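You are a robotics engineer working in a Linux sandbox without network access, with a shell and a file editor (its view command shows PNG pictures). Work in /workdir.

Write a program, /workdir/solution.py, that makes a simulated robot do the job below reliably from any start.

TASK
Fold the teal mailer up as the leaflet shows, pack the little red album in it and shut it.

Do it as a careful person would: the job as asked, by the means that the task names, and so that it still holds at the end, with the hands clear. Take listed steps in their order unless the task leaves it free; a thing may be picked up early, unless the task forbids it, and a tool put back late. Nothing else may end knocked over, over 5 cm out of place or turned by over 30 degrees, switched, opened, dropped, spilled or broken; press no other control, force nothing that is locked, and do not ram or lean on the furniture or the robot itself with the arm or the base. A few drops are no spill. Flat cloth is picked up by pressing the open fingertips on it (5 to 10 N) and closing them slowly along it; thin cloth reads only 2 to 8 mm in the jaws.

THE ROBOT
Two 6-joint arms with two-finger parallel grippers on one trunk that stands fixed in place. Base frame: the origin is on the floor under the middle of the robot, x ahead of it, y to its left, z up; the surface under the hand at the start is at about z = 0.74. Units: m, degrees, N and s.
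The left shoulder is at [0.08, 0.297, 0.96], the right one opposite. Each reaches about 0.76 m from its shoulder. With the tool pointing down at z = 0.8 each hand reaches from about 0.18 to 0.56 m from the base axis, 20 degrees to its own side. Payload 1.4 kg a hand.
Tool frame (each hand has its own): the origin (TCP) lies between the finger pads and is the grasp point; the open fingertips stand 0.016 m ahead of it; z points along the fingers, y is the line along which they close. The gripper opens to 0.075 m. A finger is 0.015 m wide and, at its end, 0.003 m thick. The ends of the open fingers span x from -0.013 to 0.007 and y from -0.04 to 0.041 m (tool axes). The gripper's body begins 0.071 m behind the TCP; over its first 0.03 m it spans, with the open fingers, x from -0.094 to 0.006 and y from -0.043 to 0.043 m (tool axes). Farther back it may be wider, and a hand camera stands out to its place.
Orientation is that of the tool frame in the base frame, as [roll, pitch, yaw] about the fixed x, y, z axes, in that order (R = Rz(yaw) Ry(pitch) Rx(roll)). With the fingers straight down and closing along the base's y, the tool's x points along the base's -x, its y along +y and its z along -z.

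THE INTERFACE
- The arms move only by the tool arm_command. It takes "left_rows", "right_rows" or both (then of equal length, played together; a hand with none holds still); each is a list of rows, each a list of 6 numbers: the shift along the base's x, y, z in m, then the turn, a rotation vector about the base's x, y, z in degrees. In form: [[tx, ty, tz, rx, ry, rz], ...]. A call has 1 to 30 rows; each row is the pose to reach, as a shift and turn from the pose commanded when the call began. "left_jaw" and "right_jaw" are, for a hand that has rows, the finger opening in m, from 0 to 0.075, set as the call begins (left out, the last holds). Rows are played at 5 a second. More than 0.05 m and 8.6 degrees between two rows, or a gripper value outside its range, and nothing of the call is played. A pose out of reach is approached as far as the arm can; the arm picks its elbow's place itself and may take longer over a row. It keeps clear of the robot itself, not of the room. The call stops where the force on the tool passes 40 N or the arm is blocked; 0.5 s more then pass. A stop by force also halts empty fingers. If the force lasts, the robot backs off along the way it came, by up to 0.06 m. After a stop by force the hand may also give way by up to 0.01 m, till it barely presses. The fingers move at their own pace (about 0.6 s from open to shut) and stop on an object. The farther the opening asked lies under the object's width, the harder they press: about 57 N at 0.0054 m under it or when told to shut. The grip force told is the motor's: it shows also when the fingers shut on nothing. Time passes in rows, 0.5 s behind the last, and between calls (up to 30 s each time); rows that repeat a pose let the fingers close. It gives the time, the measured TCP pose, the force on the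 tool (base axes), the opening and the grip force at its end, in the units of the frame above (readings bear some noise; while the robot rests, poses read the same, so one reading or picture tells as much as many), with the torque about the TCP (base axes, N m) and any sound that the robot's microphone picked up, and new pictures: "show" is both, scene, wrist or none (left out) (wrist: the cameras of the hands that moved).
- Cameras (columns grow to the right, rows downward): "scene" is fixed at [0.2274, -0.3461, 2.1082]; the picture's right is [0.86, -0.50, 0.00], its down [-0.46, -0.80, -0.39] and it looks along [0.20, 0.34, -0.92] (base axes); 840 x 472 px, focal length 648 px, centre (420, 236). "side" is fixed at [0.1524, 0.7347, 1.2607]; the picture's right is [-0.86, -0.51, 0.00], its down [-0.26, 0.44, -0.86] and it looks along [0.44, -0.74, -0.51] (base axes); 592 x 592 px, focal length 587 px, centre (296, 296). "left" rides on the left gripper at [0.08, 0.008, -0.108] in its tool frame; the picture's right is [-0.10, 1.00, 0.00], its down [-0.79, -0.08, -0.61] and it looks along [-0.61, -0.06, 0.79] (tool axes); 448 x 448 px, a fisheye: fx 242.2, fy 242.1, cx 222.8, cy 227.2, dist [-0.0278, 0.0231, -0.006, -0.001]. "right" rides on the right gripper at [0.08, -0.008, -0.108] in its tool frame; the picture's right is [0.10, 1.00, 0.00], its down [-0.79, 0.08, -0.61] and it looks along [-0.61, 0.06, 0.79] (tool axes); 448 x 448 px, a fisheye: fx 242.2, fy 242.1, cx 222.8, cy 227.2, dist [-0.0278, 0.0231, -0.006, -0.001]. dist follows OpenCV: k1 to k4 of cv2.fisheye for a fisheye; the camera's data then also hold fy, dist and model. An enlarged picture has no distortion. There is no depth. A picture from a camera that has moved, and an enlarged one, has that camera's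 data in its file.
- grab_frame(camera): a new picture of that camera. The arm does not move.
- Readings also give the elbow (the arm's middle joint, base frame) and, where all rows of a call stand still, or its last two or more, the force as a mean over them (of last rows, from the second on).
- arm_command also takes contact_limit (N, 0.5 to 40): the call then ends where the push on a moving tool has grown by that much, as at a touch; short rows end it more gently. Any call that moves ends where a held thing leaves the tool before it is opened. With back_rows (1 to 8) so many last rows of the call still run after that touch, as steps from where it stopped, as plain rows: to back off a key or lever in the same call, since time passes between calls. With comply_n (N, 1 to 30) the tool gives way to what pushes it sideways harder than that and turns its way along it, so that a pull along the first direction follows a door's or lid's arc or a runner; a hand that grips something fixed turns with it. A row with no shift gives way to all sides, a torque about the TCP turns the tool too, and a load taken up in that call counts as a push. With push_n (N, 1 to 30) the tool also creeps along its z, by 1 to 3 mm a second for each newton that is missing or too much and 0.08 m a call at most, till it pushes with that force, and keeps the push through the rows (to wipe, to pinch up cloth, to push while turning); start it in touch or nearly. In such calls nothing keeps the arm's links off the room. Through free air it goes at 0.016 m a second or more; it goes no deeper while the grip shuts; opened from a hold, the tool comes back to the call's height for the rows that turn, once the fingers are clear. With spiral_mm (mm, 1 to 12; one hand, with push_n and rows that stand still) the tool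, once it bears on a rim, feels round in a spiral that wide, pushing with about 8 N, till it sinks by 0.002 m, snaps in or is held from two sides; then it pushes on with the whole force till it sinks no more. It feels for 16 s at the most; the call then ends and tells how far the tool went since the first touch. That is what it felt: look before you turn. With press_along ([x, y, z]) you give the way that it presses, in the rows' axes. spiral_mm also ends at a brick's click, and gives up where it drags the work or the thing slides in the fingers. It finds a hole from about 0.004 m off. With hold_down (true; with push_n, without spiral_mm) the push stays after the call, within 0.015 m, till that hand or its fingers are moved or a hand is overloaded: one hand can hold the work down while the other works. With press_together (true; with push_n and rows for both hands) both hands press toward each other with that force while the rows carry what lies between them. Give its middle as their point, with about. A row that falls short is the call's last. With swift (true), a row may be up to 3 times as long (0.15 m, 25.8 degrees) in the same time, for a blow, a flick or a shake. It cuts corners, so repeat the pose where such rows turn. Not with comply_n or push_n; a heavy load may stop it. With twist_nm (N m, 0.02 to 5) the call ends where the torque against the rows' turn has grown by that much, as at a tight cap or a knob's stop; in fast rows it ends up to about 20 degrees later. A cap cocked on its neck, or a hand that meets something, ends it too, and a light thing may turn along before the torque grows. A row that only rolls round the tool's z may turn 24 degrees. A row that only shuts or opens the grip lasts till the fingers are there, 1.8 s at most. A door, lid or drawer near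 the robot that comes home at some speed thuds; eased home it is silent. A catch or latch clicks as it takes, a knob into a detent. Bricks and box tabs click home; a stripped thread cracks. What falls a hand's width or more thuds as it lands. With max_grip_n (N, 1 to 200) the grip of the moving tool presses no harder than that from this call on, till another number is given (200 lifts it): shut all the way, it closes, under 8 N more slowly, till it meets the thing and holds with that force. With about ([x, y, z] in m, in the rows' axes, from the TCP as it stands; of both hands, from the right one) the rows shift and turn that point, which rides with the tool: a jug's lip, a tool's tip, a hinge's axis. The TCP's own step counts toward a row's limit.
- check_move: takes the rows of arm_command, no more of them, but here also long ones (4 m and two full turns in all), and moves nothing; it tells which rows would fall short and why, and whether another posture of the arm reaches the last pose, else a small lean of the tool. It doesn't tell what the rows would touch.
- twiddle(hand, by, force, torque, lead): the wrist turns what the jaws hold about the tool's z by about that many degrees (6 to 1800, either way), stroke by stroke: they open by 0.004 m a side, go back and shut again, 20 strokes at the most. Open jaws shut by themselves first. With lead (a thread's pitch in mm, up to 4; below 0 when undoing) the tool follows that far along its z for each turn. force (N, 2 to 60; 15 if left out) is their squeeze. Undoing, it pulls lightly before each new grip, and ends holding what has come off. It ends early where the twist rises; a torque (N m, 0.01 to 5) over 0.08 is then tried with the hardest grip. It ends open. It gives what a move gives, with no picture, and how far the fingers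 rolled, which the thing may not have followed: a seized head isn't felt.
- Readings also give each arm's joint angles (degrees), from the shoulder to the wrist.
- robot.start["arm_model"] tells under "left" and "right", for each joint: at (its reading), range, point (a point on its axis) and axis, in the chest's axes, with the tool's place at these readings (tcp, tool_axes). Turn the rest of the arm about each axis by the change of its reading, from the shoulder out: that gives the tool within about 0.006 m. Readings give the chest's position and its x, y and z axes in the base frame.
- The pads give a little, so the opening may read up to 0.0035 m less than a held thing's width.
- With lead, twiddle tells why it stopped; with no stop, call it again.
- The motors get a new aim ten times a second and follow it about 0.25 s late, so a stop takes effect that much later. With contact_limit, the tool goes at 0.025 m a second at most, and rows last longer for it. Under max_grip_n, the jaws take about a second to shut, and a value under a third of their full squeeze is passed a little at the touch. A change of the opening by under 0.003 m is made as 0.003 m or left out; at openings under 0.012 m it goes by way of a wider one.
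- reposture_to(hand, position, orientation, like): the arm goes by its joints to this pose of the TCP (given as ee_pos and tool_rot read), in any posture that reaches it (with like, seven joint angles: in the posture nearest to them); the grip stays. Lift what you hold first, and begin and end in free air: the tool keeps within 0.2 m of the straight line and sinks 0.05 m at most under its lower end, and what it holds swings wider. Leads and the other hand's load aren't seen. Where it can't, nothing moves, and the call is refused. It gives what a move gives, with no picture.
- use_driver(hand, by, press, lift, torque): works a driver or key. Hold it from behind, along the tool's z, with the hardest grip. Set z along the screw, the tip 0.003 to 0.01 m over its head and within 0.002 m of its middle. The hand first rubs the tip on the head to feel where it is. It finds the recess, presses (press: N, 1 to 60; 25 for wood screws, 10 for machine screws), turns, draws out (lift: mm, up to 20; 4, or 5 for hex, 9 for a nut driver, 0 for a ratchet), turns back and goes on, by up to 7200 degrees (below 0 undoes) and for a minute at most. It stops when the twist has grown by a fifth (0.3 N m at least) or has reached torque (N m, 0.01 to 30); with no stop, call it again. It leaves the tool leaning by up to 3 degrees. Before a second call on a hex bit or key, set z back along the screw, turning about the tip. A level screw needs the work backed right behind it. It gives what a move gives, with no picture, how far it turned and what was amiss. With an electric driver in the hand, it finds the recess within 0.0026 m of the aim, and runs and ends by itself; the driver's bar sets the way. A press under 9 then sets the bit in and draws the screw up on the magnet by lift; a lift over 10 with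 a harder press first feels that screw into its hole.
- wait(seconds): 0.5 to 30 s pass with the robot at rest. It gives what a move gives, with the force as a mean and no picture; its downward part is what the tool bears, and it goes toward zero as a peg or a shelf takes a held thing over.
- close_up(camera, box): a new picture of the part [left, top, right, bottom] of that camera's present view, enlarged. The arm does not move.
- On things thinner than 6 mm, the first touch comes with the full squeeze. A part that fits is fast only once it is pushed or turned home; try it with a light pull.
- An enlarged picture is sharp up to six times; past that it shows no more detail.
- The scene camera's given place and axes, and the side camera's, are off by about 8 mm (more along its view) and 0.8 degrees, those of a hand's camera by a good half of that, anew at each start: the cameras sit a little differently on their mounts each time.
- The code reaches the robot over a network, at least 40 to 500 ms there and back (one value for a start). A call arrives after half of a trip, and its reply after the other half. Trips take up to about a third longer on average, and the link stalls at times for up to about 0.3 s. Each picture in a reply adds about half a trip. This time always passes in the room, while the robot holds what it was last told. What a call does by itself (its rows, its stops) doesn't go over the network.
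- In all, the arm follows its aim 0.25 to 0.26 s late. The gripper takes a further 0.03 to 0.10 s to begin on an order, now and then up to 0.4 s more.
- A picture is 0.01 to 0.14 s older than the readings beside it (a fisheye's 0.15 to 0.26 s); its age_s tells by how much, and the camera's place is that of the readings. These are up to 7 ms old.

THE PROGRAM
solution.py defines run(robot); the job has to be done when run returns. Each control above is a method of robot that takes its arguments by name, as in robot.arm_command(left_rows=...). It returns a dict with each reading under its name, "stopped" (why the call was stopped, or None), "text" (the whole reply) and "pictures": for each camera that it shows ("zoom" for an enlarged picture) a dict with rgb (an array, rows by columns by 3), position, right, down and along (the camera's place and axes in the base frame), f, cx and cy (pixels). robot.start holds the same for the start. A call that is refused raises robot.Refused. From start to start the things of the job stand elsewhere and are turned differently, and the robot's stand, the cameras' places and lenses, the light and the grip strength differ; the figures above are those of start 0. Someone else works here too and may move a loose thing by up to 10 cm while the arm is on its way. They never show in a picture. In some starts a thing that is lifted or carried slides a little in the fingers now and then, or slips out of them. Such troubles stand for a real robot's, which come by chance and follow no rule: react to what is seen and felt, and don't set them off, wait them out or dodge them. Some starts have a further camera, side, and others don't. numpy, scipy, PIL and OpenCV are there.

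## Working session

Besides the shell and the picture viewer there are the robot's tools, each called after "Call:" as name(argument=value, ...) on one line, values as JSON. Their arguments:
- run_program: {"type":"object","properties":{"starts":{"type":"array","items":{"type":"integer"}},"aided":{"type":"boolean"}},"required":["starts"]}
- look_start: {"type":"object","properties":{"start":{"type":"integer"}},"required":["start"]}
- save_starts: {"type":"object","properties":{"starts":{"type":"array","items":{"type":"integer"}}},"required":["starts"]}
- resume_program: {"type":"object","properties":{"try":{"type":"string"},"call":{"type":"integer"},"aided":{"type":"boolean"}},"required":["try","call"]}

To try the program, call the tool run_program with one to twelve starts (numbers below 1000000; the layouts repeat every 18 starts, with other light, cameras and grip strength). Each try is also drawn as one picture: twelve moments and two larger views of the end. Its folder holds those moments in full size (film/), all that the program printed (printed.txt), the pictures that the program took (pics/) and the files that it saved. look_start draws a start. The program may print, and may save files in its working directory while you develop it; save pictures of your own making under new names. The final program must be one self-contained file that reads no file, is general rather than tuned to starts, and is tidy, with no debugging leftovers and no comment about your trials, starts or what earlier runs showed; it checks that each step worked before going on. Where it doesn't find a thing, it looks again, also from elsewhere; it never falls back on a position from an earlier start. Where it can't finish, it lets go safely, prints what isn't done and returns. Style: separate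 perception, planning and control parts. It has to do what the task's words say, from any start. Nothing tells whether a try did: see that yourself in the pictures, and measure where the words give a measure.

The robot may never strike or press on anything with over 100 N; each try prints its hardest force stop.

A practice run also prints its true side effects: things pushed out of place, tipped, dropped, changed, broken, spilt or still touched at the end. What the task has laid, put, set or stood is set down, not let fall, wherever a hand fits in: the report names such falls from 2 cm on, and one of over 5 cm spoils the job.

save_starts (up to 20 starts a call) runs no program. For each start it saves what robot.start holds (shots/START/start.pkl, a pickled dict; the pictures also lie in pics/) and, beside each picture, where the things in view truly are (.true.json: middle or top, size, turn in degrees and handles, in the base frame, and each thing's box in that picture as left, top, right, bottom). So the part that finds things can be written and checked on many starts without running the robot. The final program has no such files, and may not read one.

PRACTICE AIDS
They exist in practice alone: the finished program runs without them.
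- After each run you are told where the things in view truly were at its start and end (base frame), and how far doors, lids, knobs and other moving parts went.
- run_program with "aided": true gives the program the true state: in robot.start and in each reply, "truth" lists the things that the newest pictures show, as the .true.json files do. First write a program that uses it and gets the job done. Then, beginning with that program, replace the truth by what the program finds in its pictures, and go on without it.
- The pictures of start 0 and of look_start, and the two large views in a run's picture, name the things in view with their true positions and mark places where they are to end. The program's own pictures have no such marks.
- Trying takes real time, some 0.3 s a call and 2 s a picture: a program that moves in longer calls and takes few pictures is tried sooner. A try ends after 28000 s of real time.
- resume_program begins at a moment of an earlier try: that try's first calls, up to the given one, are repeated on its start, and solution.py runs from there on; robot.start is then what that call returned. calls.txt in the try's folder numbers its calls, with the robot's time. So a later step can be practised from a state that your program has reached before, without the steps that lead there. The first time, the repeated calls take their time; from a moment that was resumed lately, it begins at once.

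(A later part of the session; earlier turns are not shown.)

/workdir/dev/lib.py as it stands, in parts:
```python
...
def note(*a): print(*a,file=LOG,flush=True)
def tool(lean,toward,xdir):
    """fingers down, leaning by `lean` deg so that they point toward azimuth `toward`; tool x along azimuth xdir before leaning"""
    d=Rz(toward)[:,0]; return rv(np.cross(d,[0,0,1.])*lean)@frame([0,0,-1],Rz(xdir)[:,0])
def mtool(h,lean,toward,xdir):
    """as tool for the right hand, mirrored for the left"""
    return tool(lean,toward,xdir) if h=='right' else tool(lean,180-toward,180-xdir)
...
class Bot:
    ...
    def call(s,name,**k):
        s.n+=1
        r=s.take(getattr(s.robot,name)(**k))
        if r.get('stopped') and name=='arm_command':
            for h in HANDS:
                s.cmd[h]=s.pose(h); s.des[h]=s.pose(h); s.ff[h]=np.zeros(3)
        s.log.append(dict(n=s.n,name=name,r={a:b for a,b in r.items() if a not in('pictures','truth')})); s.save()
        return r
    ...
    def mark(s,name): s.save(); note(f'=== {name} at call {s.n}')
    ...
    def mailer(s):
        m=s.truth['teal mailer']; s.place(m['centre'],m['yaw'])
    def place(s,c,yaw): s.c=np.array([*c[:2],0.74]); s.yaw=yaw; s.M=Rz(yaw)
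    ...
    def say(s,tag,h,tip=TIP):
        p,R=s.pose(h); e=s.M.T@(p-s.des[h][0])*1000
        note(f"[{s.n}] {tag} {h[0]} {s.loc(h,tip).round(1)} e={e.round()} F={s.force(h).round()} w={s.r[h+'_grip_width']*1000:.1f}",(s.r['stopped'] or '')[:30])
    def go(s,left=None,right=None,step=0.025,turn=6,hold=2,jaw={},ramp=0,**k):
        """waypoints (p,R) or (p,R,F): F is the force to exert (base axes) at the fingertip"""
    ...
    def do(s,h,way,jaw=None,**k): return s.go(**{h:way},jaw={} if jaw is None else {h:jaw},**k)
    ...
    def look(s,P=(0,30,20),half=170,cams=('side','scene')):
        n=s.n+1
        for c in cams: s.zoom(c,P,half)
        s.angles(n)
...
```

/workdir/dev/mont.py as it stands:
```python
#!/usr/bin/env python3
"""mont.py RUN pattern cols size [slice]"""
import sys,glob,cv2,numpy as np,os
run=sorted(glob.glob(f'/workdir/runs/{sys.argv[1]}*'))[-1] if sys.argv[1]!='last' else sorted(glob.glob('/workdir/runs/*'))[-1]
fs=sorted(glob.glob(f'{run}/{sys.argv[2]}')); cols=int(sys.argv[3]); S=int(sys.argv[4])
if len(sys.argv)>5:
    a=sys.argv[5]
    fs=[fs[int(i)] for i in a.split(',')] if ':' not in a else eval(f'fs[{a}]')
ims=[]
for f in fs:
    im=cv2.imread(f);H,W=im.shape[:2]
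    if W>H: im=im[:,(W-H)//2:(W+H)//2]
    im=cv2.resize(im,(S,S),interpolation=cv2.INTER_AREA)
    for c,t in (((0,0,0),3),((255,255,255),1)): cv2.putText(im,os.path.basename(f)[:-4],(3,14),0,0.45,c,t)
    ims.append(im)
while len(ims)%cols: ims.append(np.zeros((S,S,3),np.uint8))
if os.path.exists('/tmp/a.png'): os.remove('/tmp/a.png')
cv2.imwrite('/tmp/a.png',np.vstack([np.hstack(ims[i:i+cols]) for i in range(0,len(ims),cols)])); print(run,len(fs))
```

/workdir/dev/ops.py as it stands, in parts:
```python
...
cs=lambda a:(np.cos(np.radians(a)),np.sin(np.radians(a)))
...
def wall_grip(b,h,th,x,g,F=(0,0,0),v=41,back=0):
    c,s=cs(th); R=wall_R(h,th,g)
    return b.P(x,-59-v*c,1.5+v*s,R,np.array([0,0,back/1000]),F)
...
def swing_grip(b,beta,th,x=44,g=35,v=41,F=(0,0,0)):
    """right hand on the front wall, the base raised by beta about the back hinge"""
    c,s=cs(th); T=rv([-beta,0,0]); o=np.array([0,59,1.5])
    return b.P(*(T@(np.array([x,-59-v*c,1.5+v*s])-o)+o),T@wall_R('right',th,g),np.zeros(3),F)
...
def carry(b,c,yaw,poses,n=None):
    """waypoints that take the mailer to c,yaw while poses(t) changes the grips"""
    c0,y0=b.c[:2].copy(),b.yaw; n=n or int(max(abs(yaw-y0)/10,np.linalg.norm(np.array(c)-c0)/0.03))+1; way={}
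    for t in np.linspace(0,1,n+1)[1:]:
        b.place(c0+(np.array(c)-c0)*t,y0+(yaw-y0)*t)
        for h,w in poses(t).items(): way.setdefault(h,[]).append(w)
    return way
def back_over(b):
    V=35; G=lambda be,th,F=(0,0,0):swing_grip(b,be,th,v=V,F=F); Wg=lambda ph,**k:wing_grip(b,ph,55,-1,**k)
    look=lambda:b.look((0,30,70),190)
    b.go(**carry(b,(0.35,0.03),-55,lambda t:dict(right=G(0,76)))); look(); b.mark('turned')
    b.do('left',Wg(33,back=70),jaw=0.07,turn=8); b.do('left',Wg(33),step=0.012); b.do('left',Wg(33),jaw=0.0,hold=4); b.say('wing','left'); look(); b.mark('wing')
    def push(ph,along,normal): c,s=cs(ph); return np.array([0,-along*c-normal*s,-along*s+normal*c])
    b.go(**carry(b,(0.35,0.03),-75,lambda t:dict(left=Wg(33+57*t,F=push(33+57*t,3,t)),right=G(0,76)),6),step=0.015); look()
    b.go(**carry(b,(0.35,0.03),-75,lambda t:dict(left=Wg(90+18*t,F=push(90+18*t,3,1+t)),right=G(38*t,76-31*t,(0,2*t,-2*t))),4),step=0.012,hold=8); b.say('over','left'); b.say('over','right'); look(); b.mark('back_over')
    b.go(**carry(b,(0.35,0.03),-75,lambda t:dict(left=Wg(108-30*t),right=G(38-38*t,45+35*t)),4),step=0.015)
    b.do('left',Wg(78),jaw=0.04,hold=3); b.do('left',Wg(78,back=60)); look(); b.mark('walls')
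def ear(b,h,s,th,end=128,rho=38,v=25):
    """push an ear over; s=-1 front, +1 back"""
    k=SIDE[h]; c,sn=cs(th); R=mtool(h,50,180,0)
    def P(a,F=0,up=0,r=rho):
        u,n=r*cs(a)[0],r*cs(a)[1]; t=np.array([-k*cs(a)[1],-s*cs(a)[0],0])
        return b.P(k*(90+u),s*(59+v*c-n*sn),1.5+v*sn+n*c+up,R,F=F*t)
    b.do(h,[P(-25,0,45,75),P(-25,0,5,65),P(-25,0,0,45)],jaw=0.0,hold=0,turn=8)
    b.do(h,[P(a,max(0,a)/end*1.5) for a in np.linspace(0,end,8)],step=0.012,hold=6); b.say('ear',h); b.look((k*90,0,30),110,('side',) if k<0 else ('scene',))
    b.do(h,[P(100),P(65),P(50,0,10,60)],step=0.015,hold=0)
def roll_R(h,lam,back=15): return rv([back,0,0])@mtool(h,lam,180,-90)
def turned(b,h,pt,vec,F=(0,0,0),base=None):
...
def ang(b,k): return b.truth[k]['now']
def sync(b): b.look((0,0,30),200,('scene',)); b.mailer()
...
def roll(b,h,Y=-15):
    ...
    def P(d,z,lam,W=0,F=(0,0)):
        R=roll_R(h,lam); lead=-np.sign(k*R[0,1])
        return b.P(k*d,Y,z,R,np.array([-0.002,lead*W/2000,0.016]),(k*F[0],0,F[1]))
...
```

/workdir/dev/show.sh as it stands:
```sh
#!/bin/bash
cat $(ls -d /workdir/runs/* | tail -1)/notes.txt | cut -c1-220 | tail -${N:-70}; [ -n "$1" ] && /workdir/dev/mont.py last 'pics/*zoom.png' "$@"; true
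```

Call:
resume_program(try="033_start14", call=52, aided=true)

```text
start 14: the program ran to its end; ended at 249 s after 29 calls; force stops 0; side effects: swap box front is still touched; picture: runs/038_start14/film.png
truly, at the start (base frame, m): teal mailer middle [0.43, 0.047, 0.741], turned -79.0 degrees; little red album middle [0.632, -0.148, 0.751], turned -163.0 degrees; teal mailer inside top [0.434, 0.048, 0.743], turned -79.0 degrees; teal mailer left front ear middle [0.326, 0.145, 0.741], turned to -0.0 degrees (shut 90.0, open 0.0); teal mailer front wall middle [0.347, 0.031, 0.741], turned to 0.0 degrees (shut 90.0, open 0.0); teal mailer left outer wall middle [0.408, 0.165, 0.741], turned to -0.0 degrees (shut 90.0, open 0.0); teal mailer left wall top middle [0.402, 0.194, 0.741], turned to 0.0 degrees (shut 90.0, open 0.0); teal mailer left inner wall middle [0.397, 0.223, 0.741], turned to 0.0 degrees (shut 90.0, open 0.0); teal mailer right front ear middle [0.369, -0.083, 0.741], turned to -0.0 degrees (shut 90.0, open 0.0); teal mailer left back ear middle [0.491, 0.177, 0.741], turned to 0.0 degrees (shut 90.0, open 0.0); teal mailer back wall middle [0.515, 0.063, 0.741], turned to -0.0 degrees (shut 90.0, open 0.0); teal mailer right outer wall middle [0.453, -0.071, 0.741], turned to -0.0 degrees (shut 90.0, open 0.0); teal mailer right wall top middle [0.458, -0.1, 0.741], turned to 0.0 degrees (shut 90.0, open 0.0); teal mailer right back ear middle [0.535, -0.051, 0.741], turned to 0.0 degrees (shut 90.0, open 0.0); teal mailer right inner wall middle [0.464, -0.129, 0.741], turned to 0.0 degrees (shut 90.0, open 0.0); teal mailer left lid wing middle [0.579, 0.178, 0.741], turned to 0.0 degrees (shut 90.0, open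 0.0)
truly, at the end (base frame, m): teal mailer middle [0.359, 0.059, 0.742], turned -99.0 degrees; little red album middle [0.632, -0.148, 0.751], turned -163.0 degrees; teal mailer inside top [0.363, 0.058, 0.743], turned -99.0 degrees; teal mailer front wall middle [0.299, 0.068, 0.768], turned to 86.1 degrees (shut 90.0, open 0.0); teal mailer right front ear middle [0.276, -0.045, 0.767], turned to -12.2 degrees (shut 90.0, open 0.0); teal mailer right outer wall middle [0.34, -0.06, 0.742], turned to 0.5 degrees (shut 90.0, open 0.0); teal mailer right wall top middle [0.335, -0.089, 0.743], turned to 0.2 degrees (shut 90.0, open 0.0); teal mailer right inner wall middle [0.331, -0.118, 0.743], turned to -0.0 degrees (shut 90.0, open 0.0); teal mailer back wall middle [0.44, 0.046, 0.756], turned to 31.2 degrees (shut 90.0, open 0.0); teal mailer right back ear middle [0.42, -0.069, 0.755], turned to 0.7 degrees (shut 90.0, open 0.0); teal mailer left front ear middle [0.312, 0.183, 0.766], turned to -12.2 degrees (shut 90.0, open 0.0); teal mailer left inner wall middle [0.388, 0.234, 0.751], turned to 1.0 degrees (shut 90.0, open 0.0); teal mailer left outer wall middle [0.378, 0.177, 0.742], turned to 0.3 degrees (shut 90.0, open 0.0); teal mailer left wall top middle [0.383, 0.206, 0.743], turned to 14.9 degrees (shut 90.0, open 0.0); teal mailer left back ear middle [0.457, 0.16, 0.755], turned to 0.1 degrees (shut 90.0, open 0.0); teal mailer lid middle [0.511, 0.034, 0.798], turned to -1.1 degrees (shut 90.0, open 0.0)
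truly, parts that move: teal mailer left front ear turns from 90 (shut) to 0 (open) degrees: -0 at the start, -25.9 to -0 on the way, -12.2 at the end; teal mailer front wall turns from 90 (shut) to 0 (open) degrees: 0 at the start, 0 to 147.1 on the way, 86.1 at the end; teal mailer left outer wall turns from 90 (shut) to 0 (open) degrees: -0 at the start, -0.2 to 0.5 on the way, 0.3 at the end; teal mailer left wall top turns from 90 (shut) to 0 (open) degrees: 0 at the start, 0 to 15.2 on the way, 14.9 at the end; teal mailer left inner wall turns from 90 (shut) to 0 (open) degrees: 0 at the start, 0 to 1.2 on the way, 1 at the end; teal mailer right front ear turns from 90 (shut) to 0 (open) degrees: -0 at the start, -25.9 to -0 on the way, -12.2 at the end; teal mailer left back ear turns from 90 (shut) to 0 (open) degrees: 0 at the start, 0 to 0.2 on the way, 0.1 at the end; teal mailer back wall turns from 90 (shut) to 0 (open) degrees: -0 at the start, -0 to 32.1 on the way, 31.2 at the end
```

```bash
cd /workdir; dev/show.sh
```

```text
plain
       bw=28 fw=79 lfe=-5 lwt=15 rfe=-5 [-4. -2.  2.] 0 0
       bw=28 fw=79 lfe=-5 lwt=15 rfe=-5 [-4. -2.  2.] 0 0
       bw=26 fw=145 lfe=-15 lwt=15 rfe=-15 [-9.  9.  3.] 0 1
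       bw=22 fw=147 lfe=-26 lwt=15 rfe=-26 [-8.  7.  3.] 0 1
held 60
       bw=29 fw=88 lfe=-12 lwt=15 rfe=-12 [-6. -3.  1.] 1 0
       bw=29 fw=88 lfe=-12 lwt=15 rfe=-12 [-6. -3.  1.] 1 0
       bw=25 fw=145 lfe=-19 lwt=15 rfe=-19 [-10.   7.   2.] 0 1
cycled
       bw=31 fw=88 lfe=-12 lwt=15 rfe=-12 [-9. -3.  2.] 1 0
       bw=31 fw=88 lfe=-12 lwt=15 rfe=-12 [-9. -3.  2.] 1 0
```

```bash
cd /workdir; python3 - <<'EOF'
s=open('dev/ops.py').read()
a=s.index("    b.go(**carry(b,(0.35,0.03),-75,lambda t:dict(left=Wg(33+57")
e=s.index("def ear(")
s=s[:a]+'''    b.go(**carry(b,(0.35,0.03),-80,lambda t:dict(left=Wg(33+57*t,F=push(33+57*t,3,t)),right=G(0,76)),6),step=0.015)
    b.go(**carry(b,(0.35,0.03),-80,lambda t:dict(left=Wg(90+23*t,F=push(90+23*t,3,1+1.5*t)),right=G(43*t,76-38*t,(0,4*t,0))),4),step=0.012,hold=4); b.say('over','left'); b.say('over','right'); look()
    b.call('wait',seconds=30); b.call('wait',seconds=30); look(); b.mark('back_over')
    b.go(**carry(b,(0.35,0.03),-80,lambda t:dict(left=Wg(113-15*t),right=G(43-43*t,38+42*t)),4),step=0.015)
    b.do('left',Wg(94),jaw=0.07,ramp=3); b.do('left',Wg(92,back=60)); look(); b.mark('walls')
'''+s[e:]
open('dev/ops.py','w').write(s)
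EOF
cat > solution.py <<'EOF'
import sys; sys.path.insert(0,'/workdir/dev')
from ops import *
def run(robot):
    b=Bot(robot,('038_start14',81)); b.shape=dict(bw=35,fw=74)
    back_over(b); b.shape=dict(bw=85,fw=80)
    b.do('left',b.P(-220,30,140,tool(50,0,180)),hold=0,jaw=0.0)
    b.go(**carry(b,(0.37,0.03),-85,lambda t:dict(right=swing_grip(b,0,80,v=35,F=(0,0,-5*t))))); sync(b)
    ear(b,'left',-1,ang(b,'front wall')); sync(b); ear(b,'left',1,ang(b,'back wall'),end=138); sync(b); b.mark('ears')
EOF
dev/dry.py 14 | grep -v "{'r:fw': .}"
```

```text
call 87: {'l:llw': 2, 'r:fw': 2}
call 90: {'r:fw': 2, 'r:rfe': 4}
call 111: table -6 {'r:fw': 2, 'l:llw': 2}
call 112: table 4 {'l:llw': 0, 'r:fw': 2, 'l:l': 1, 'l:tf': 0, 'l:lbe': 5}
call 114: {'l:l': 1, 'l:tf': 3, 'l:llw': 1, 'r:fw': 2}
dry ok 115 calls
```

Call:
resume_program(try="038_start14", call=81, aided=true)

```text
start 14: the program ran to its end; ended at 360 s after 34 calls; force stops 0; side effects: swap box front is still touched; picture: runs/039_start14/film.png
truly, at the start (base frame, m): teal mailer middle [0.43, 0.047, 0.741], turned -79.0 degrees; little red album middle [0.632, -0.148, 0.751], turned -163.0 degrees; teal mailer inside top [0.434, 0.048, 0.743], turned -79.0 degrees; teal mailer left front ear middle [0.326, 0.145, 0.741], turned to -0.0 degrees (shut 90.0, open 0.0); teal mailer front wall middle [0.347, 0.031, 0.741], turned to 0.0 degrees (shut 90.0, open 0.0); teal mailer left outer wall middle [0.408, 0.165, 0.741], turned to -0.0 degrees (shut 90.0, open 0.0); teal mailer left wall top middle [0.402, 0.194, 0.741], turned to 0.0 degrees (shut 90.0, open 0.0); teal mailer left inner wall middle [0.397, 0.223, 0.741], turned to 0.0 degrees (shut 90.0, open 0.0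); teal mailer right front ear middle [0.369, -0.083, 0.741], turned to -0.0 degrees (shut 90.0, open 0.0); teal mailer left back ear middle [0.491, 0.177, 0.741], turned to 0.0 degrees (shut 90.0, open 0.0); teal mailer back wall middle [0.515, 0.063, 0.741], turned to -0.0 degrees (shut 90.0, open 0.0); teal mailer right outer wall middle [0.453, -0.071, 0.741], turned to -0.0 degrees (shut 90.0, open 0.0); teal mailer right wall top middle [0.458, -0.1, 0.741], turned to 0.0 degrees (shut 90.0, open 0.0); teal mailer right back ear middle [0.535, -0.051, 0.741], turned to 0.0 degrees (shut 90.0, open 0.0); teal mailer right inner wall middle [0.464, -0.129, 0.741], turned to 0.0 degrees (shut 90.0, open 0.0); teal mailer left lid wing middle [0.579, 0.178, 0.741], turned to 0.0 degrees (shut 90.0, open 0.0)
truly, at the end (base frame, m): teal mailer middle [0.383, 0.028, 0.742], turned -89.0 degrees; little red album middle [0.632, -0.148, 0.751], turned -163.0 degrees; teal mailer inside top [0.387, 0.028, 0.743], turned -89.0 degrees; teal mailer front wall middle [0.318, 0.027, 0.767], turned to 76.7 degrees (shut 90.0, open 0.0); teal mailer left inner wall middle [0.38, 0.206, 0.75], turned to 0.9 degrees (shut 90.0, open 0.0); teal mailer left wall top middle [0.381, 0.178, 0.742], turned to 14.8 degrees (shut 90.0, open 0.0); teal mailer right front ear middle [0.315, -0.088, 0.765], turned to -12.0 degrees (shut 90.0, open 0.0); teal mailer left outer wall middle [0.381, 0.148, 0.742], turned to 0.0 degrees (shut 90.0, open 0.0); teal mailer left front ear middle [0.342, 0.121, 0.772], turned to 81.4 degrees (shut 90.0, open 0.0); teal mailer left back ear middle [0.434, 0.143, 0.768], turned to 22.2 degrees (shut 90.0, open 0.0); teal mailer right outer wall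 middle [0.385, -0.092, 0.742], turned to 1.0 degrees (shut 90.0, open 0.0); teal mailer left lid wing middle [0.443, 0.124, 0.854], turned to 48.7 degrees (shut 90.0, open 0.0); teal mailer right wall top middle [0.385, -0.122, 0.742], turned to 0.2 degrees (shut 90.0, open 0.0); teal mailer back wall middle [0.446, 0.029, 0.768], turned to 81.1 degrees (shut 90.0, open 0.0); teal mailer right back ear middle [0.448, -0.087, 0.766], turned to -0.8 degrees (shut 90.0, open 0.0); teal mailer right inner wall middle [0.386, -0.151, 0.743], turned to -0.0 degrees (shut 90.0, open 0.0)
truly, parts that move: teal mailer left front ear turns from 90 (shut) to 0 (open) degrees: -0 at the start, -25.9 to 150.2 on the way, 81.4 at the end; teal mailer front wall turns from 90 (shut) to 0 (open) degrees: 0 at the start, 0 to 147.1 on the way, 76.7 at the end; teal mailer left outer wall turns from 90 (shut) to 0 (open) degrees: -0 at the start, -0.2 to 2.4 on the way, 0 at the end; teal mailer left wall top turns from 90 (shut) to 0 (open) degrees: 0 at the start, 0 to 15.2 on the way, 14.8 at the end; teal mailer left inner wall turns from 90 (shut) to 0 (open) degrees: 0 at the start, 0 to 1.2 on the way, 0.9 at the end; teal mailer right front ear turns from 90 (shut) to 0 (open) degrees: -0 at the start, -25.9 to -0 on the way, -12 at the end; teal mailer left back ear turns from 90 (shut) to 0 (open) degrees: 0 at the start, -6.1 to 22.2 on the way, 22.2 at the end; teal mailer back wall turns from 90 (shut) to 0 (open) degrees: -0 at the start, -0 to 138.5 on the way, 81.1 at the end
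```

```bash
cd /workdir; dev/show.sh 8 200 3:
```

```text
       bw=31 fw=72 lfe=-10 low=2 rfe=-12 [-10.  13.   5.] 0 2
=== turned at call 84
[87] wing l [-91.4 151.6  59.8] e=[-2. -4. -4.] F=[ 1. -0.  0.] w=2.1 
       bw=36 fw=73 llw=2 low=2 lwt=15 l=-3 rfe=-12 [-11.  11.   5.] 0 2
=== wing at call 89
[91] over l [-97.9  21.3 106. ] e=[-8.  7. -1.] F=[-2.  5. -1.] w=2.1 
[91] over r [ 34.5 -41.1  98.1] e=[ 1. -9. -7.] F=[ 3. -6. -2.] w=2.5 
       bw=136 fw=56 lbe=-3 lfe=-10 llw=-2 lwt=15 l=3 rfe=-12 [-13.  10.  48.] 5 25
       bw=138 fw=55 lbe=-6 lfe=-10 lwt=15 l=3 rfe=-12 [-15.  13.  49.] 5 26
=== back_over at call 97
       bw=81 fw=78 lfe=-10 rfe=-12 [-8. -1.  2.] 1 0
=== walls at call 102
       bw=80 fw=78 lfe=-10 lwt=15 rfe=-12 [-11.  -6.   2.] 1 0
[107] ear l [-67.1 -42.9  28.2] e=[-1. -8. -4.] F=[-2.  1.  2.] w=0.0 
       bw=80 fw=78 lfe=150 lwt=15 rfe=-12 [1. 3. 2.] -1 0
       bw=80 fw=78 lfe=82 lwt=15 rfe=-12 [1. 3. 2.] -1 0
[112] ear l [-63.4  46.2  29.8] e=[-2.  8. -1.] F=[-3. -2.  1.] w=0.0 
       bw=80 fw=78 lbe=22 lfe=82 llw=93 lwt=15 rfe=-12 [15. 15.  2.] -5 1
       bw=81 fw=77 lbe=22 lfe=81 llw=49 lwt=15 rfe=-12 [12. 16.  2.] -4 0
=== ears at call 115
/workdir/runs/039_start14 12
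```

View /tmp/a.png

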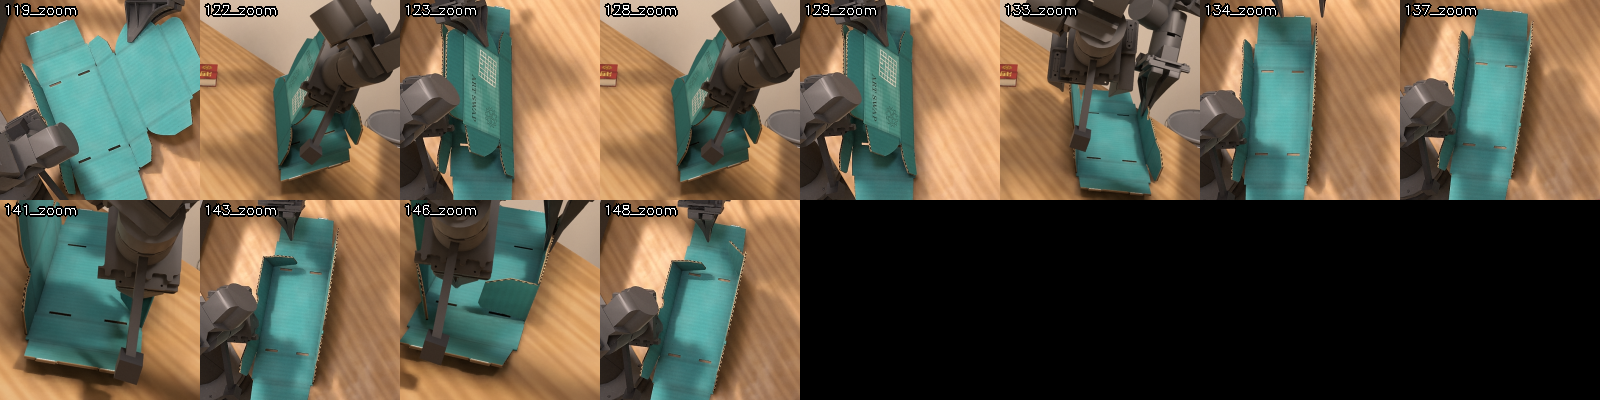

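```bash
cd /workdir; python3 - <<'EOF'
s=open('dev/ops.py').read()
s=s.replace("""c,sn=cs(th); R=mtool(h,50,180,0)
    def P(a,F=0,up=0,r=rho):
""","""c,sn=cs(th)
    def P(a,F=0,up=0,r=rho):
        t=np.clip(a,0,140)*0.3; R=mtool(h,50,180,0) if s<0 else mtool(h,50,180-t,270-t)
""")
s=s.replace("b.do(h,[P(-25,0,45,75),P(-25,0,5,65),P(-25,0,0,45)]","b.do(h,[P(-25,0,45,85),P(-25,0,5,72),P(-30,0,0,47)]")
open('dev/ops.py','w').write(s)
EOF
cat > solution.py <<'EOF'
import sys; sys.path.insert(0,'/workdir/dev')
from ops import *
def run(robot):
    b=Bot(robot,('039_start14',110)); b.shape=dict(bw=80,fw=80); b.mailer()
    ear(b,'left',1,ang(b,'back wall'),end=135); sync(b); b.mark('ears')
    roll(b,'left')
EOF
dev/dry.py 14 | grep -v "{'r:fw': .}"
```

```text
dry ok 146 calls
```

Call:
resume_program(try="039_start14", call=110, aided=true)

```text
start 14: the program ran to its end; ended at 390 s after 36 calls; force stops 0; side effects: swap box front is still touched; swap box left side is still touched; swap box left inner is still touched; picture: runs/040_start14/film.png
truly, at the start (base frame, m): teal mailer middle [0.43, 0.047, 0.741], turned -79.0 degrees; little red album middle [0.632, -0.148, 0.751], turned -163.0 degrees; teal mailer inside top [0.434, 0.048, 0.743], turned -79.0 degrees; teal mailer left front ear middle [0.326, 0.145, 0.741], turned to -0.0 degrees (shut 90.0, open 0.0); teal mailer front wall middle [0.347, 0.031, 0.741], turned to 0.0 degrees (shut 90.0, open 0.0); teal mailer left outer wall middle [0.408, 0.165, 0.741], turned to -0.0 degrees (shut 90.0, open 0.0); teal mailer left wall top middle [0.402, 0.194, 0.741], turned to 0.0 degrees (shut 90.0, open 0.0); teal mailer left inner wall middle [0.397, 0.223, 0.741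], turned to 0.0 degrees (shut 90.0, open 0.0); teal mailer right front ear middle [0.369, -0.083, 0.741], turned to -0.0 degrees (shut 90.0, open 0.0); teal mailer left back ear middle [0.491, 0.177, 0.741], turned to 0.0 degrees (shut 90.0, open 0.0); teal mailer back wall middle [0.515, 0.063, 0.741], turned to -0.0 degrees (shut 90.0, open 0.0); teal mailer right outer wall middle [0.453, -0.071, 0.741], turned to -0.0 degrees (shut 90.0, open 0.0); teal mailer right wall top middle [0.458, -0.1, 0.741], turned to 0.0 degrees (shut 90.0, open 0.0); teal mailer right back ear middle [0.535, -0.051, 0.741], turned to 0.0 degrees (shut 90.0, open 0.0); teal mailer right inner wall middle [0.464, -0.129, 0.741], turned to 0.0 degrees (shut 90.0, open 0.0); teal mailer left lid wing middle [0.579, 0.178, 0.741], turned to 0.0 degrees (shut 90.0, open 0.0)
truly, at the end (base frame, m): teal mailer middle [0.371, 0.041, 0.741], turned -85.0 degrees; little red album middle [0.632, -0.148, 0.751], turned -163.0 degrees; teal mailer inside top [0.375, 0.042, 0.743], turned -85.0 degrees; teal mailer left inner wall middle [0.365, 0.116, 0.779], turned to 107.7 degrees (shut 90.0, open 0.0); teal mailer left front ear middle [0.329, 0.128, 0.768], turned to 89.4 degrees (shut 90.0, open 0.0); teal mailer left wall top middle [0.363, 0.133, 0.797], turned to 36.9 degrees (shut 90.0, open 0.0); teal mailer left outer wall middle [0.363, 0.135, 0.768], turned to 89.0 degrees (shut 90.0, open 0.0); teal mailer front wall middle [0.311, 0.036, 0.768], turned to 86.2 degrees (shut 90.0, open 0.0); teal mailer left back ear middle [0.402, 0.135, 0.772], turned to 89.3 degrees (shut 90.0, open 0.0); teal mailer right front ear middle [0.316, -0.079, 0.766], turned to -12.0 degrees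 (shut 90.0, open 0.0); teal mailer right outer wall middle [0.382, -0.078, 0.742], turned to 0.9 degrees (shut 90.0, open 0.0); teal mailer back wall middle [0.436, 0.047, 0.768], turned to 77.3 degrees (shut 90.0, open 0.0); teal mailer right wall top middle [0.385, -0.108, 0.742], turned to 1.3 degrees (shut 90.0, open 0.0); teal mailer left lid wing middle [0.445, 0.15, 0.851], turned to 0.9 degrees (shut 90.0, open 0.0); teal mailer right back ear middle [0.446, -0.068, 0.766], turned to -0.8 degrees (shut 90.0, open 0.0); teal mailer lid middle [0.454, 0.049, 0.849], turned to 0.7 degrees (shut 90.0, open 0.0)
truly, parts that move: teal mailer left front ear turns from 90 (shut) to 0 (open) degrees: -0 at the start, -12.2 to 149.4 on the way, 89.4 at the end; teal mailer front wall turns from 90 (shut) to 0 (open) degrees: 0 at the start, 0 to 86.2 on the way, 86.2 at the end; teal mailer left outer wall turns from 90 (shut) to 0 (open) degrees: -0 at the start, -0 to 90.6 on the way, 89 at the end; teal mailer left wall top turns from 90 (shut) to 0 (open) degrees: 0 at the start, 0 to 52.6 on the way, 36.9 at the end; teal mailer left inner wall turns from 90 (shut) to 0 (open) degrees: 0 at the start, 0 to 113.9 on the way, 107.7 at the end; teal mailer right front ear turns from 90 (shut) to 0 (open) degrees: -0 at the start, -12.2 to -0 on the way, -12 at the end; teal mailer left back ear turns from 90 (shut) to 0 (open) degrees: 0 at the start, -6.1 to 128.6 on the way, 89.3 at the end; teal mailer back wall turns from 90 (shut) to 0 (open) degrees: -0 at the start, -0 to 138.6 on the way, 77.3 at the end
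```

```bash
cd /workdir; dev/show.sh 8 200 1:
```

```text
[112] ear l [-63.1  35.4  29.3] e=[-0. -1. -1.] F=[-0.  0.  1.] w=0.0 
       bw=74 fw=78 lbe=129 lfe=81 lwt=15 rfe=-12 [0. 0. 1.] 0 0
       bw=74 fw=78 lbe=69 lfe=81 lwt=15 rfe=-12 [0. 0. 2.] 0 0
=== ears at call 115
       bw=74 fw=79 lbe=69 lfe=81 liw=6 low=23 lwt=26 rfe=-12 [-1.  4.  3.] 0 1
       bw=74 fw=86 lbe=69 lfe=81 liw=6 low=24 lwt=26 rfe=-12 [-2.  1.  2.] 0 0
       bw=71 fw=86 lbe=83 lfe=87 liw=7 low=73 lwt=27 rfe=-12 [0. 0. 1.] 0 0
       bw=71 fw=86 lbe=87 lfe=88 liw=5 low=82 lwt=23 rfe=-12 [0. 0. 1.] 0 0
=== flap raised at call 128
[129] over l [-73.2 -14.8  46.7] e=[ 2. -2.  1.] F=[-3. -2.  3.] w=52.0 
       bw=72 fw=86 lbe=99 lfe=91 liw=35 low=90 lwt=53 rfe=-12 [0. 0. 1.] 0 0
[132] down l [-74.9 -14.4  35.8] e=[ 2. -1.  3.] F=[-1. -2.  5.] w=45.1 
       bw=72 fw=86 lbe=95 lfe=91 liw=77 low=90 lwt=38 rfe=-12 [ 1. -0.  1.] 0 0
[135] down l [-79.  -14.7  36.4] e=[ 1.  0. 11.] F=[-5. -3. 12.] w=34.0 
       bw=73 fw=86 lbe=92 lfe=91 liw=101 low=90 lwt=26 rfe=-12 [ 1. -0.  1.] 0 0
=== straddle at call 137
       bw=74 fw=86 lbe=89 lfe=90 liw=111 low=90 lwt=25 rfe=-12 [ 1. -0.  1.] 0 0
[141] squeeze l [-86.  -13.6  35. ] e=[ 4.  2. 15.] F=[-2. -2. 18.] w=23.7 
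       bw=76 fw=86 lbe=89 lfe=90 liw=114 low=90 lwt=30 rfe=-12 [ 1. -0.  1.] 0 0
=== squeeze at call 143
       bw=77 fw=86 lbe=89 lfe=89 liw=108 low=89 lwt=37 rfe=-12 [ 1. -0.  1.] 0 0
/workdir/runs/040_start14 20
```

View /tmp/a.png

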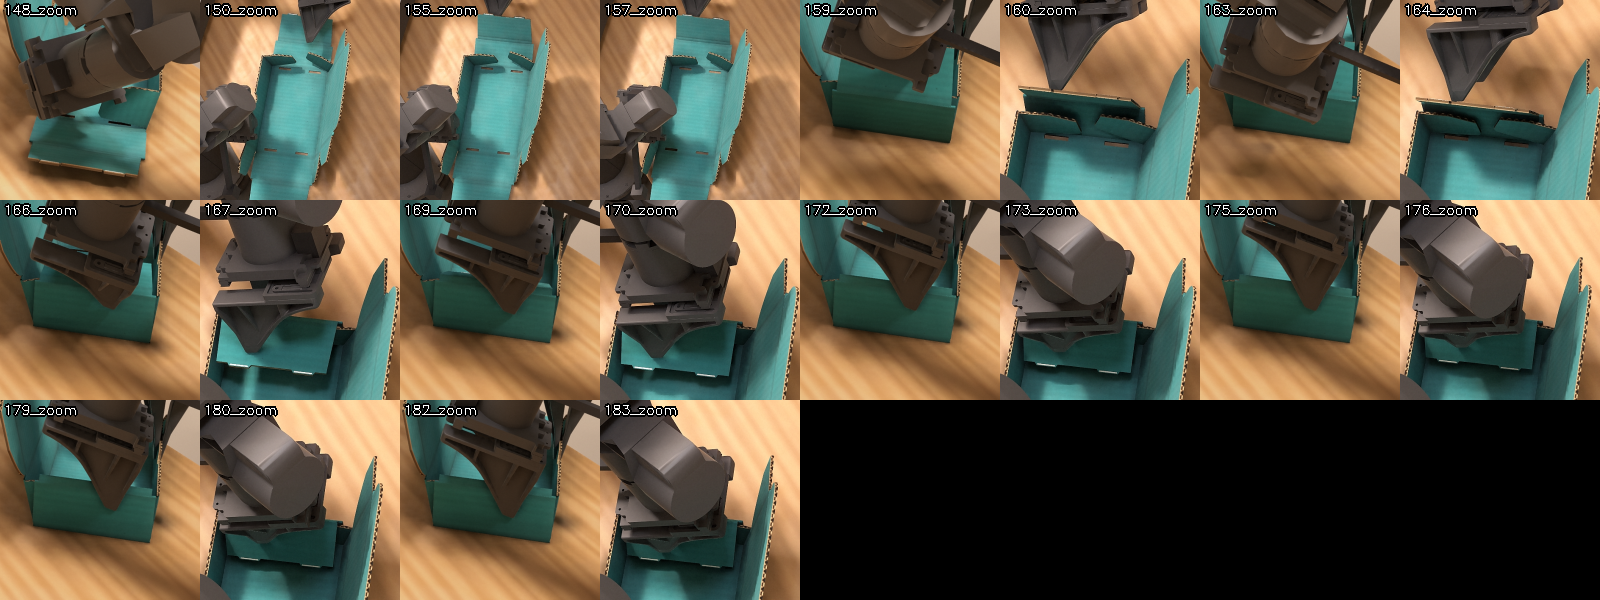

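```bash
cd /workdir; cat > solution.py <<'EOF'
import sys; sys.path.insert(0,'/workdir/dev')
from ops import *
def run(robot):
    b=Bot(robot,('038_start14',81)); h='right'; b.shape=dict(bw=30,fw=145)
    G=lambda t,F=(0,0,-2):wall_grip(b,h,t,44,35,F,v=35); look=lambda:b.look((0,-20,30),150,('side',))
    def rest(tag):
        b.do(h,[G(t,(0,0,0)) for t in (130,115,105)]); b.do(h,G(105,(0,0,0)),jaw=0.05,hold=4); note(tag); look()
        b.do(h,G(92,(0,0,0)),jaw=0.0,hold=4)
    def over(): b.do(h,[G(t) for t in (110,130,152)],hold=2); look()
    over()
    for i in range(4): b.call('wait',seconds=30)
    look(); rest('held 120')
    b.place((0.40,0.05),-100); b.do(h,G(85)); b.do(h,G(50,(0,0,0))); look(); b.call('wait',seconds=30); b.call('wait',seconds=30); look()
    b.do(h,G(75,(0,0,0))); b.do(h,G(75,(0,0,0)),jaw=0.05,hold=4); note('from below'); look()
    b.do(h,G(85,(0,0,0)),jaw=0.0,hold=4); b.do(h,G(110)); b.do(h,G(105,(0,0,0)),jaw=0.05,hold=4); note('from above'); look()
EOF
dev/dry.py 14 | tail -1
```

```text
dry ok 105 calls
```

Call:
resume_program(try="038_start14", call=81, aided=true)

```text
start 14: the program ran to its end; ended at 459 s after 24 calls; force stops 0; side effects: none; picture: runs/041_start14/film.png
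truly, at the start (base frame, m): teal mailer middle [0.43, 0.047, 0.741], turned -79.0 degrees; little red album middle [0.632, -0.148, 0.751], turned -163.0 degrees; teal mailer inside top [0.434, 0.048, 0.743], turned -79.0 degrees; teal mailer left front ear middle [0.326, 0.145, 0.741], turned to -0.0 degrees (shut 90.0, open 0.0); teal mailer front wall middle [0.347, 0.031, 0.741], turned to 0.0 degrees (shut 90.0, open 0.0); teal mailer left outer wall middle [0.408, 0.165, 0.741], turned to -0.0 degrees (shut 90.0, open 0.0); teal mailer left wall top middle [0.402, 0.194, 0.741], turned to 0.0 degrees (shut 90.0, open 0.0); teal mailer left inner wall middle [0.397, 0.223, 0.741], turned to 0.0 degrees (shut 90.0, open 0.0); teal mailer right front ear middle [0.369, -0.083, 0.741], turned to -0.0 degrees (shut 90.0, open 0.0); teal mailer left back ear middle [0.491, 0.177, 0.741], turned to 0.0 degrees (shut 90.0, open 0.0); teal mailer back wall middle [0.515, 0.063, 0.741], turned to -0.0 degrees (shut 90.0, open 0.0); teal mailer right outer wall middle [0.453, -0.071, 0.741], turned to -0.0 degrees (shut 90.0, open 0.0); teal mailer right wall top middle [0.458, -0.1, 0.741], turned to 0.0 degrees (shut 90.0, open 0.0); teal mailer right back ear middle [0.535, -0.051, 0.741], turned to 0.0 degrees (shut 90.0, open 0.0); teal mailer right inner wall middle [0.464, -0.129, 0.741], turned to 0.0 degrees (shut 90.0, open 0.0); teal mailer left lid wing middle [0.579, 0.178, 0.741], turned to 0.0 degrees (shut 90.0, open 0.0)
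truly, at the end (base frame, m): teal mailer middle [0.41, 0.064, 0.741], turned -100.0 degrees; little red album middle [0.632, -0.148, 0.751], turned -163.0 degrees; teal mailer inside top [0.414, 0.064, 0.743], turned -100.0 degrees; teal mailer right front ear middle [0.327, -0.038, 0.767], turned to -9.5 degrees (shut 90.0, open 0.0); teal mailer front wall middle [0.351, 0.075, 0.768], turned to 88.2 degrees (shut 90.0, open 0.0); teal mailer right outer wall middle [0.389, -0.054, 0.742], turned to 0.7 degrees (shut 90.0, open 0.0); teal mailer right wall top middle [0.384, -0.083, 0.742], turned to 0.1 degrees (shut 90.0, open 0.0); teal mailer right inner wall middle [0.379, -0.112, 0.743], turned to -0.0 degrees (shut 90.0, open 0.0); teal mailer right back ear middle [0.469, -0.064, 0.755], turned to 0.5 degrees (shut 90.0, open 0.0); teal mailer back wall middle [0.49, 0.05, 0.756], turned to 31.7 degrees (shut 90.0, open 0.0); teal mailer left inner wall middle [0.441, 0.239, 0.752], turned to 0.8 degrees (shut 90.0, open 0.0); teal mailer left front ear middle [0.367, 0.189, 0.767], turned to -9.8 degrees (shut 90.0, open 0.0); teal mailer left wall top middle [0.436, 0.212, 0.743], turned to 14.7 degrees (shut 90.0, open 0.0); teal mailer left outer wall middle [0.431, 0.182, 0.742], turned to 0.9 degrees (shut 90.0, open 0.0); teal mailer right lid wing middle [0.545, -0.062, 0.8], turned to 1.0 degrees (shut 90.0, open 0.0); teal mailer left back ear middle [0.509, 0.164, 0.755], turned to 0.1 degrees (shut 90.0, open 0.0)
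truly, parts that move: teal mailer left front ear turns from 90 (shut) to 0 (open) degrees: -0 at the start, -27 to -0 on the way, -9.8 at the end; teal mailer front wall turns from 90 (shut) to 0 (open) degrees: 0 at the start, 0 to 147.5 on the way, 88.2 at the end; teal mailer left outer wall turns from 90 (shut) to 0 (open) degrees: -0 at the start, -0 to 1 on the way, 0.9 at the end; teal mailer left wall top turns from 90 (shut) to 0 (open) degrees: 0 at the start, 0 to 14.9 on the way, 14.7 at the end; teal mailer left inner wall turns from 90 (shut) to 0 (open) degrees: 0 at the start, 0 to 1 on the way, 0.8 at the end; teal mailer right front ear turns from 90 (shut) to 0 (open) degrees: -0 at the start, -27 to -0 on the way, -9.5 at the end; teal mailer left back ear turns from 90 (shut) to 0 (open) degrees: 0 at the start, 0 to 0.1 on the way, 0.1 at the end; teal mailer back wall turns from 90 (shut) to 0 (open) degrees: -0 at the start, -0 to 31.7 on the way, 31.7 at the end
```

```bash
cd /workdir; dev/show.sh
```

```text
       bw=25 fw=145 lfe=-20 lwt=15 rfe=-20 [-13.   7.   2.] 1 1
       bw=22 fw=148 lfe=-27 lwt=15 rfe=-27 [-12.   3.   2.] 1 0
held 120
       bw=30 fw=88 lfe=-13 lwt=15 rfe=-13 [-12.  -5.   1.] 2 0
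       bw=31 fw=53 lfe=-6 lwt=15 rfe=-10 [-10.  -9.   7.] 0 4
       bw=31 fw=53 lfe=-5 lwt=15 rfe=-9 [ -8. -10.   7.] 0 4
from below
       bw=31 fw=71 lfe=-10 lwt=15 rfe=-10 [-13.  -0.   1.] 0 0
from above
       bw=32 fw=88 lfe=-10 lwt=15 rfe=-10 [-16.   7.   1.] 0 0
```

```bash
cd /workdir; python3 - <<'EOF'
s=open('dev/ops.py').read()
s=s.replace("""step=0.012,hold=6); b.say('ear',h);""","""step=0.012,hold=2); b.call('wait',seconds=15); b.say('ear',h);""")
s=s.replace("def roll_R(","""def nudge(b,h):
    k=SIDE[h]; R=mtool(h,52,205,270); P=lambda x,y,z,F=0:b.P(k*x,y,z,R,F=(0,-F,0))
    b.do(h,[P(150,50,55),P(150,95,50),P(76,90,45)],hold=0); b.do(h,P(76,66,45,1.5),step=0.006); b.say('nudge',h); b.look((k*90,30,30),110,('scene',))
    b.do(h,[P(76,92,45),P(160,95,50),P(190,50,70)],hold=0)
def roll_R(""")
open('dev/ops.py','w').write(s)
EOF
cat > solution.py <<'EOF'
import sys; sys.path.insert(0,'/workdir/dev')
from ops import *
def run(robot):
    b=Bot(robot,('039_start14',110)); b.shape=dict(bw=80,fw=80); b.mailer()
    ear(b,'left',1,ang(b,'back wall'),end=150); sync(b); b.shape=dict(bw=80,fw=80,lbe=85,lfe=85); nudge(b,'left'); sync(b); b.mark('ears')
    roll(b,'left')
EOF
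dev/dry.py 14 | grep -v "{'r:fw': .}"
```

```text
call 118: {'r:fw': 3, 'l:llw': 1}
call 147: {'l:lfe': 5, 'r:fw': 2}
dry ok 152 calls
```

Call:
resume_program(try="039_start14", call=110, aided=true)

```text
start 14: the program ran to its end; ended at 413 s after 42 calls; force stops 0; side effects: swap box front is still touched; swap box left side is still touched; swap box left inner is still touched; picture: runs/042_start14/film.png
truly, at the start (base frame, m): teal mailer middle [0.43, 0.047, 0.741], turned -79.0 degrees; little red album middle [0.632, -0.148, 0.751], turned -163.0 degrees; teal mailer inside top [0.434, 0.048, 0.743], turned -79.0 degrees; teal mailer left front ear middle [0.326, 0.145, 0.741], turned to -0.0 degrees (shut 90.0, open 0.0); teal mailer front wall middle [0.347, 0.031, 0.741], turned to 0.0 degrees (shut 90.0, open 0.0); teal mailer left outer wall middle [0.408, 0.165, 0.741], turned to -0.0 degrees (shut 90.0, open 0.0); teal mailer left wall top middle [0.402, 0.194, 0.741], turned to 0.0 degrees (shut 90.0, open 0.0); teal mailer left inner wall middle [0.397, 0.223, 0.741], turned to 0.0 degrees (shut 90.0, open 0.0); teal mailer right front ear middle [0.369, -0.083, 0.741], turned to -0.0 degrees (shut 90.0, open 0.0); teal mailer left back ear middle [0.491, 0.177, 0.741], turned to 0.0 degrees (shut 90.0, open 0.0); teal mailer back wall middle [0.515, 0.063, 0.741], turned to -0.0 degrees (shut 90.0, open 0.0); teal mailer right outer wall middle [0.453, -0.071, 0.741], turned to -0.0 degrees (shut 90.0, open 0.0); teal mailer right wall top middle [0.458, -0.1, 0.741], turned to 0.0 degrees (shut 90.0, open 0.0); teal mailer right back ear middle [0.535, -0.051, 0.741], turned to 0.0 degrees (shut 90.0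, open 0.0); teal mailer right inner wall middle [0.464, -0.129, 0.741], turned to 0.0 degrees (shut 90.0, open 0.0); teal mailer left lid wing middle [0.579, 0.178, 0.741], turned to 0.0 degrees (shut 90.0, open 0.0)
truly, at the end (base frame, m): teal mailer middle [0.373, 0.04, 0.741], turned -85.0 degrees; little red album middle [0.632, -0.148, 0.751], turned -163.0 degrees; teal mailer inside top [0.377, 0.041, 0.743], turned -85.0 degrees; teal mailer left wall top middle [0.365, 0.133, 0.798], turned to 20.1 degrees (shut 90.0, open 0.0); teal mailer left inner wall middle [0.367, 0.111, 0.785], turned to 108.9 degrees (shut 90.0, open 0.0); teal mailer left front ear middle [0.33, 0.127, 0.769], turned to 89.4 degrees (shut 90.0, open 0.0); teal mailer left outer wall middle [0.365, 0.133, 0.768], turned to 89.3 degrees (shut 90.0, open 0.0); teal mailer front wall middle [0.312, 0.035, 0.768], turned to 85.2 degrees (shut 90.0, open 0.0); teal mailer left back ear middle [0.406, 0.134, 0.773], turned to 89.3 degrees (shut 90.0, open 0.0); teal mailer right front ear middle [0.317, -0.081, 0.766], turned to -12.0 degrees (shut 90.0, open 0.0); teal mailer right outer wall middle [0.384, -0.079, 0.742], turned to 0.9 degrees (shut 90.0, open 0.0); teal mailer back wall middle [0.44, 0.046, 0.767], turned to 73.0 degrees (shut 90.0, open 0.0); teal mailer right wall top middle [0.386, -0.109, 0.743], turned to 1.3 degrees (shut 90.0, open 0.0); teal mailer left lid wing middle [0.455, 0.149, 0.849], turned to -0.6 degrees (shut 90.0, open 0.0); teal mailer right back ear middle [0.45, -0.069, 0.766], turned to -0.8 degrees (shut 90.0, open 0.0); teal mailer lid middle [0.464, 0.048, 0.847], turned to 0.4 degrees (shut 90.0, open 0.0)
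truly, parts that move: teal mailer left front ear turns from 90 (shut) to 0 (open) degrees: -0 at the start, -0 to 108.5 on the way, 89.4 at the end; teal mailer front wall turns from 90 (shut) to 0 (open) degrees: 0 at the start, 0 to 85.2 on the way, 85.2 at the end; teal mailer left outer wall turns from 90 (shut) to 0 (open) degrees: -0 at the start, -0 to 91.5 on the way, 89.3 at the end; teal mailer left wall top turns from 90 (shut) to 0 (open) degrees: 0 at the start, 0 to 44.2 on the way, 20.1 at the end; teal mailer left inner wall turns from 90 (shut) to 0 (open) degrees: 0 at the start, 0 to 110.8 on the way, 108.9 at the end; teal mailer right front ear turns from 90 (shut) to 0 (open) degrees: -0 at the start, -12.1 to -0 on the way, -12 at the end; teal mailer left back ear turns from 90 (shut) to 0 (open) degrees: 0 at the start, -0.8 to 144.3 on the way, 89.3 at the end; teal mailer back wall turns from 90 (shut) to 0 (open) degrees: -0 at the start, -0 to 80.5 on the way, 73 at the end
```

```bash
cd /workdir; dev/show.sh 8 200 1:
```

```text
[113] ear l [-55.1  51.3  32.3] e=[2. 7. 3.] F=[-1. -1.  1.] w=0.0 
       bw=66 fw=78 lbe=144 lfe=81 lwt=15 rfe=-12 [0. 1. 1.] 0 0
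       bw=66 fw=78 lbe=86 lfe=81 lwt=15 rfe=-12 [0. 1. 1.] 0 0
[118] nudge l [-85.4  59.1  41. ] e=[-9. -6. -4.] F=[-3.  3. -0.] w=0.0 
       bw=80 fw=78 lbe=90 lfe=81 lwt=15 rfe=-12 [3. 3. 1.] -2 0
       bw=69 fw=78 lbe=86 lfe=81 lwt=15 rfe=-12 [5. 6. 2.] -3 0
=== ears at call 121
       bw=69 fw=80 lbe=86 lfe=81 liw=6 low=23 lwt=26 rfe=-12 [-3. -1.  4.] 2 2
       bw=69 fw=85 lbe=86 lfe=81 liw=6 low=25 lwt=26 rfe=-12 [-2.  1.  2.] 1 0
       bw=69 fw=85 lbe=86 lfe=87 liw=6 low=75 lwt=25 rfe=-12 [0. 0. 1.] 0 0
       bw=69 fw=85 lbe=86 lfe=88 liw=5 low=83 lwt=22 rfe=-12 [0. 0. 1.] 0 0
=== flap raised at call 134
[135] over l [-74.3 -13.6  45.4] e=[ 1. -1. -0.] F=[-3. -3.  5.] w=52.0 
       bw=69 fw=85 lbe=99 lfe=99 liw=46 low=91 lwt=44 rfe=-12 [0. 0. 1.] 0 0
[138] down l [-74.9 -13.2  37.5] e=[2. 1. 5.] F=[-4. -1.  9.] w=45.1 
       bw=69 fw=85 lbe=95 lfe=108 liw=84 low=92 lwt=27 rfe=-12 [0. 0. 1.] 0 0
[141] down l [-78.  -13.4  39. ] e=[ 2.  2. 14.] F=[-7. -4. 14.] w=36.1 
       bw=70 fw=85 lbe=93 lfe=103 liw=104 low=91 lwt=16 rfe=-12 [0. 0. 1.] 0 0
=== straddle at call 143
       bw=71 fw=85 lbe=90 lfe=90 liw=109 low=90 lwt=16 rfe=-12 [0. 0. 1.] 0 0
[147] squeeze l [-82.5 -12.5  38.2] e=[ 7.  3. 18.] F=[-1. -1. 20.] w=32.4 
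       bw=72 fw=85 lbe=89 lfe=90 liw=111 low=90 lwt=17 rfe=-12 [0. 0. 1.] 0 0
=== squeeze at call 149
       bw=73 fw=85 lbe=89 lfe=89 liw=109 low=89 lwt=20 rfe=-12 [0. 0. 1.] 0 0
/workdir/runs/042_start14 22
```

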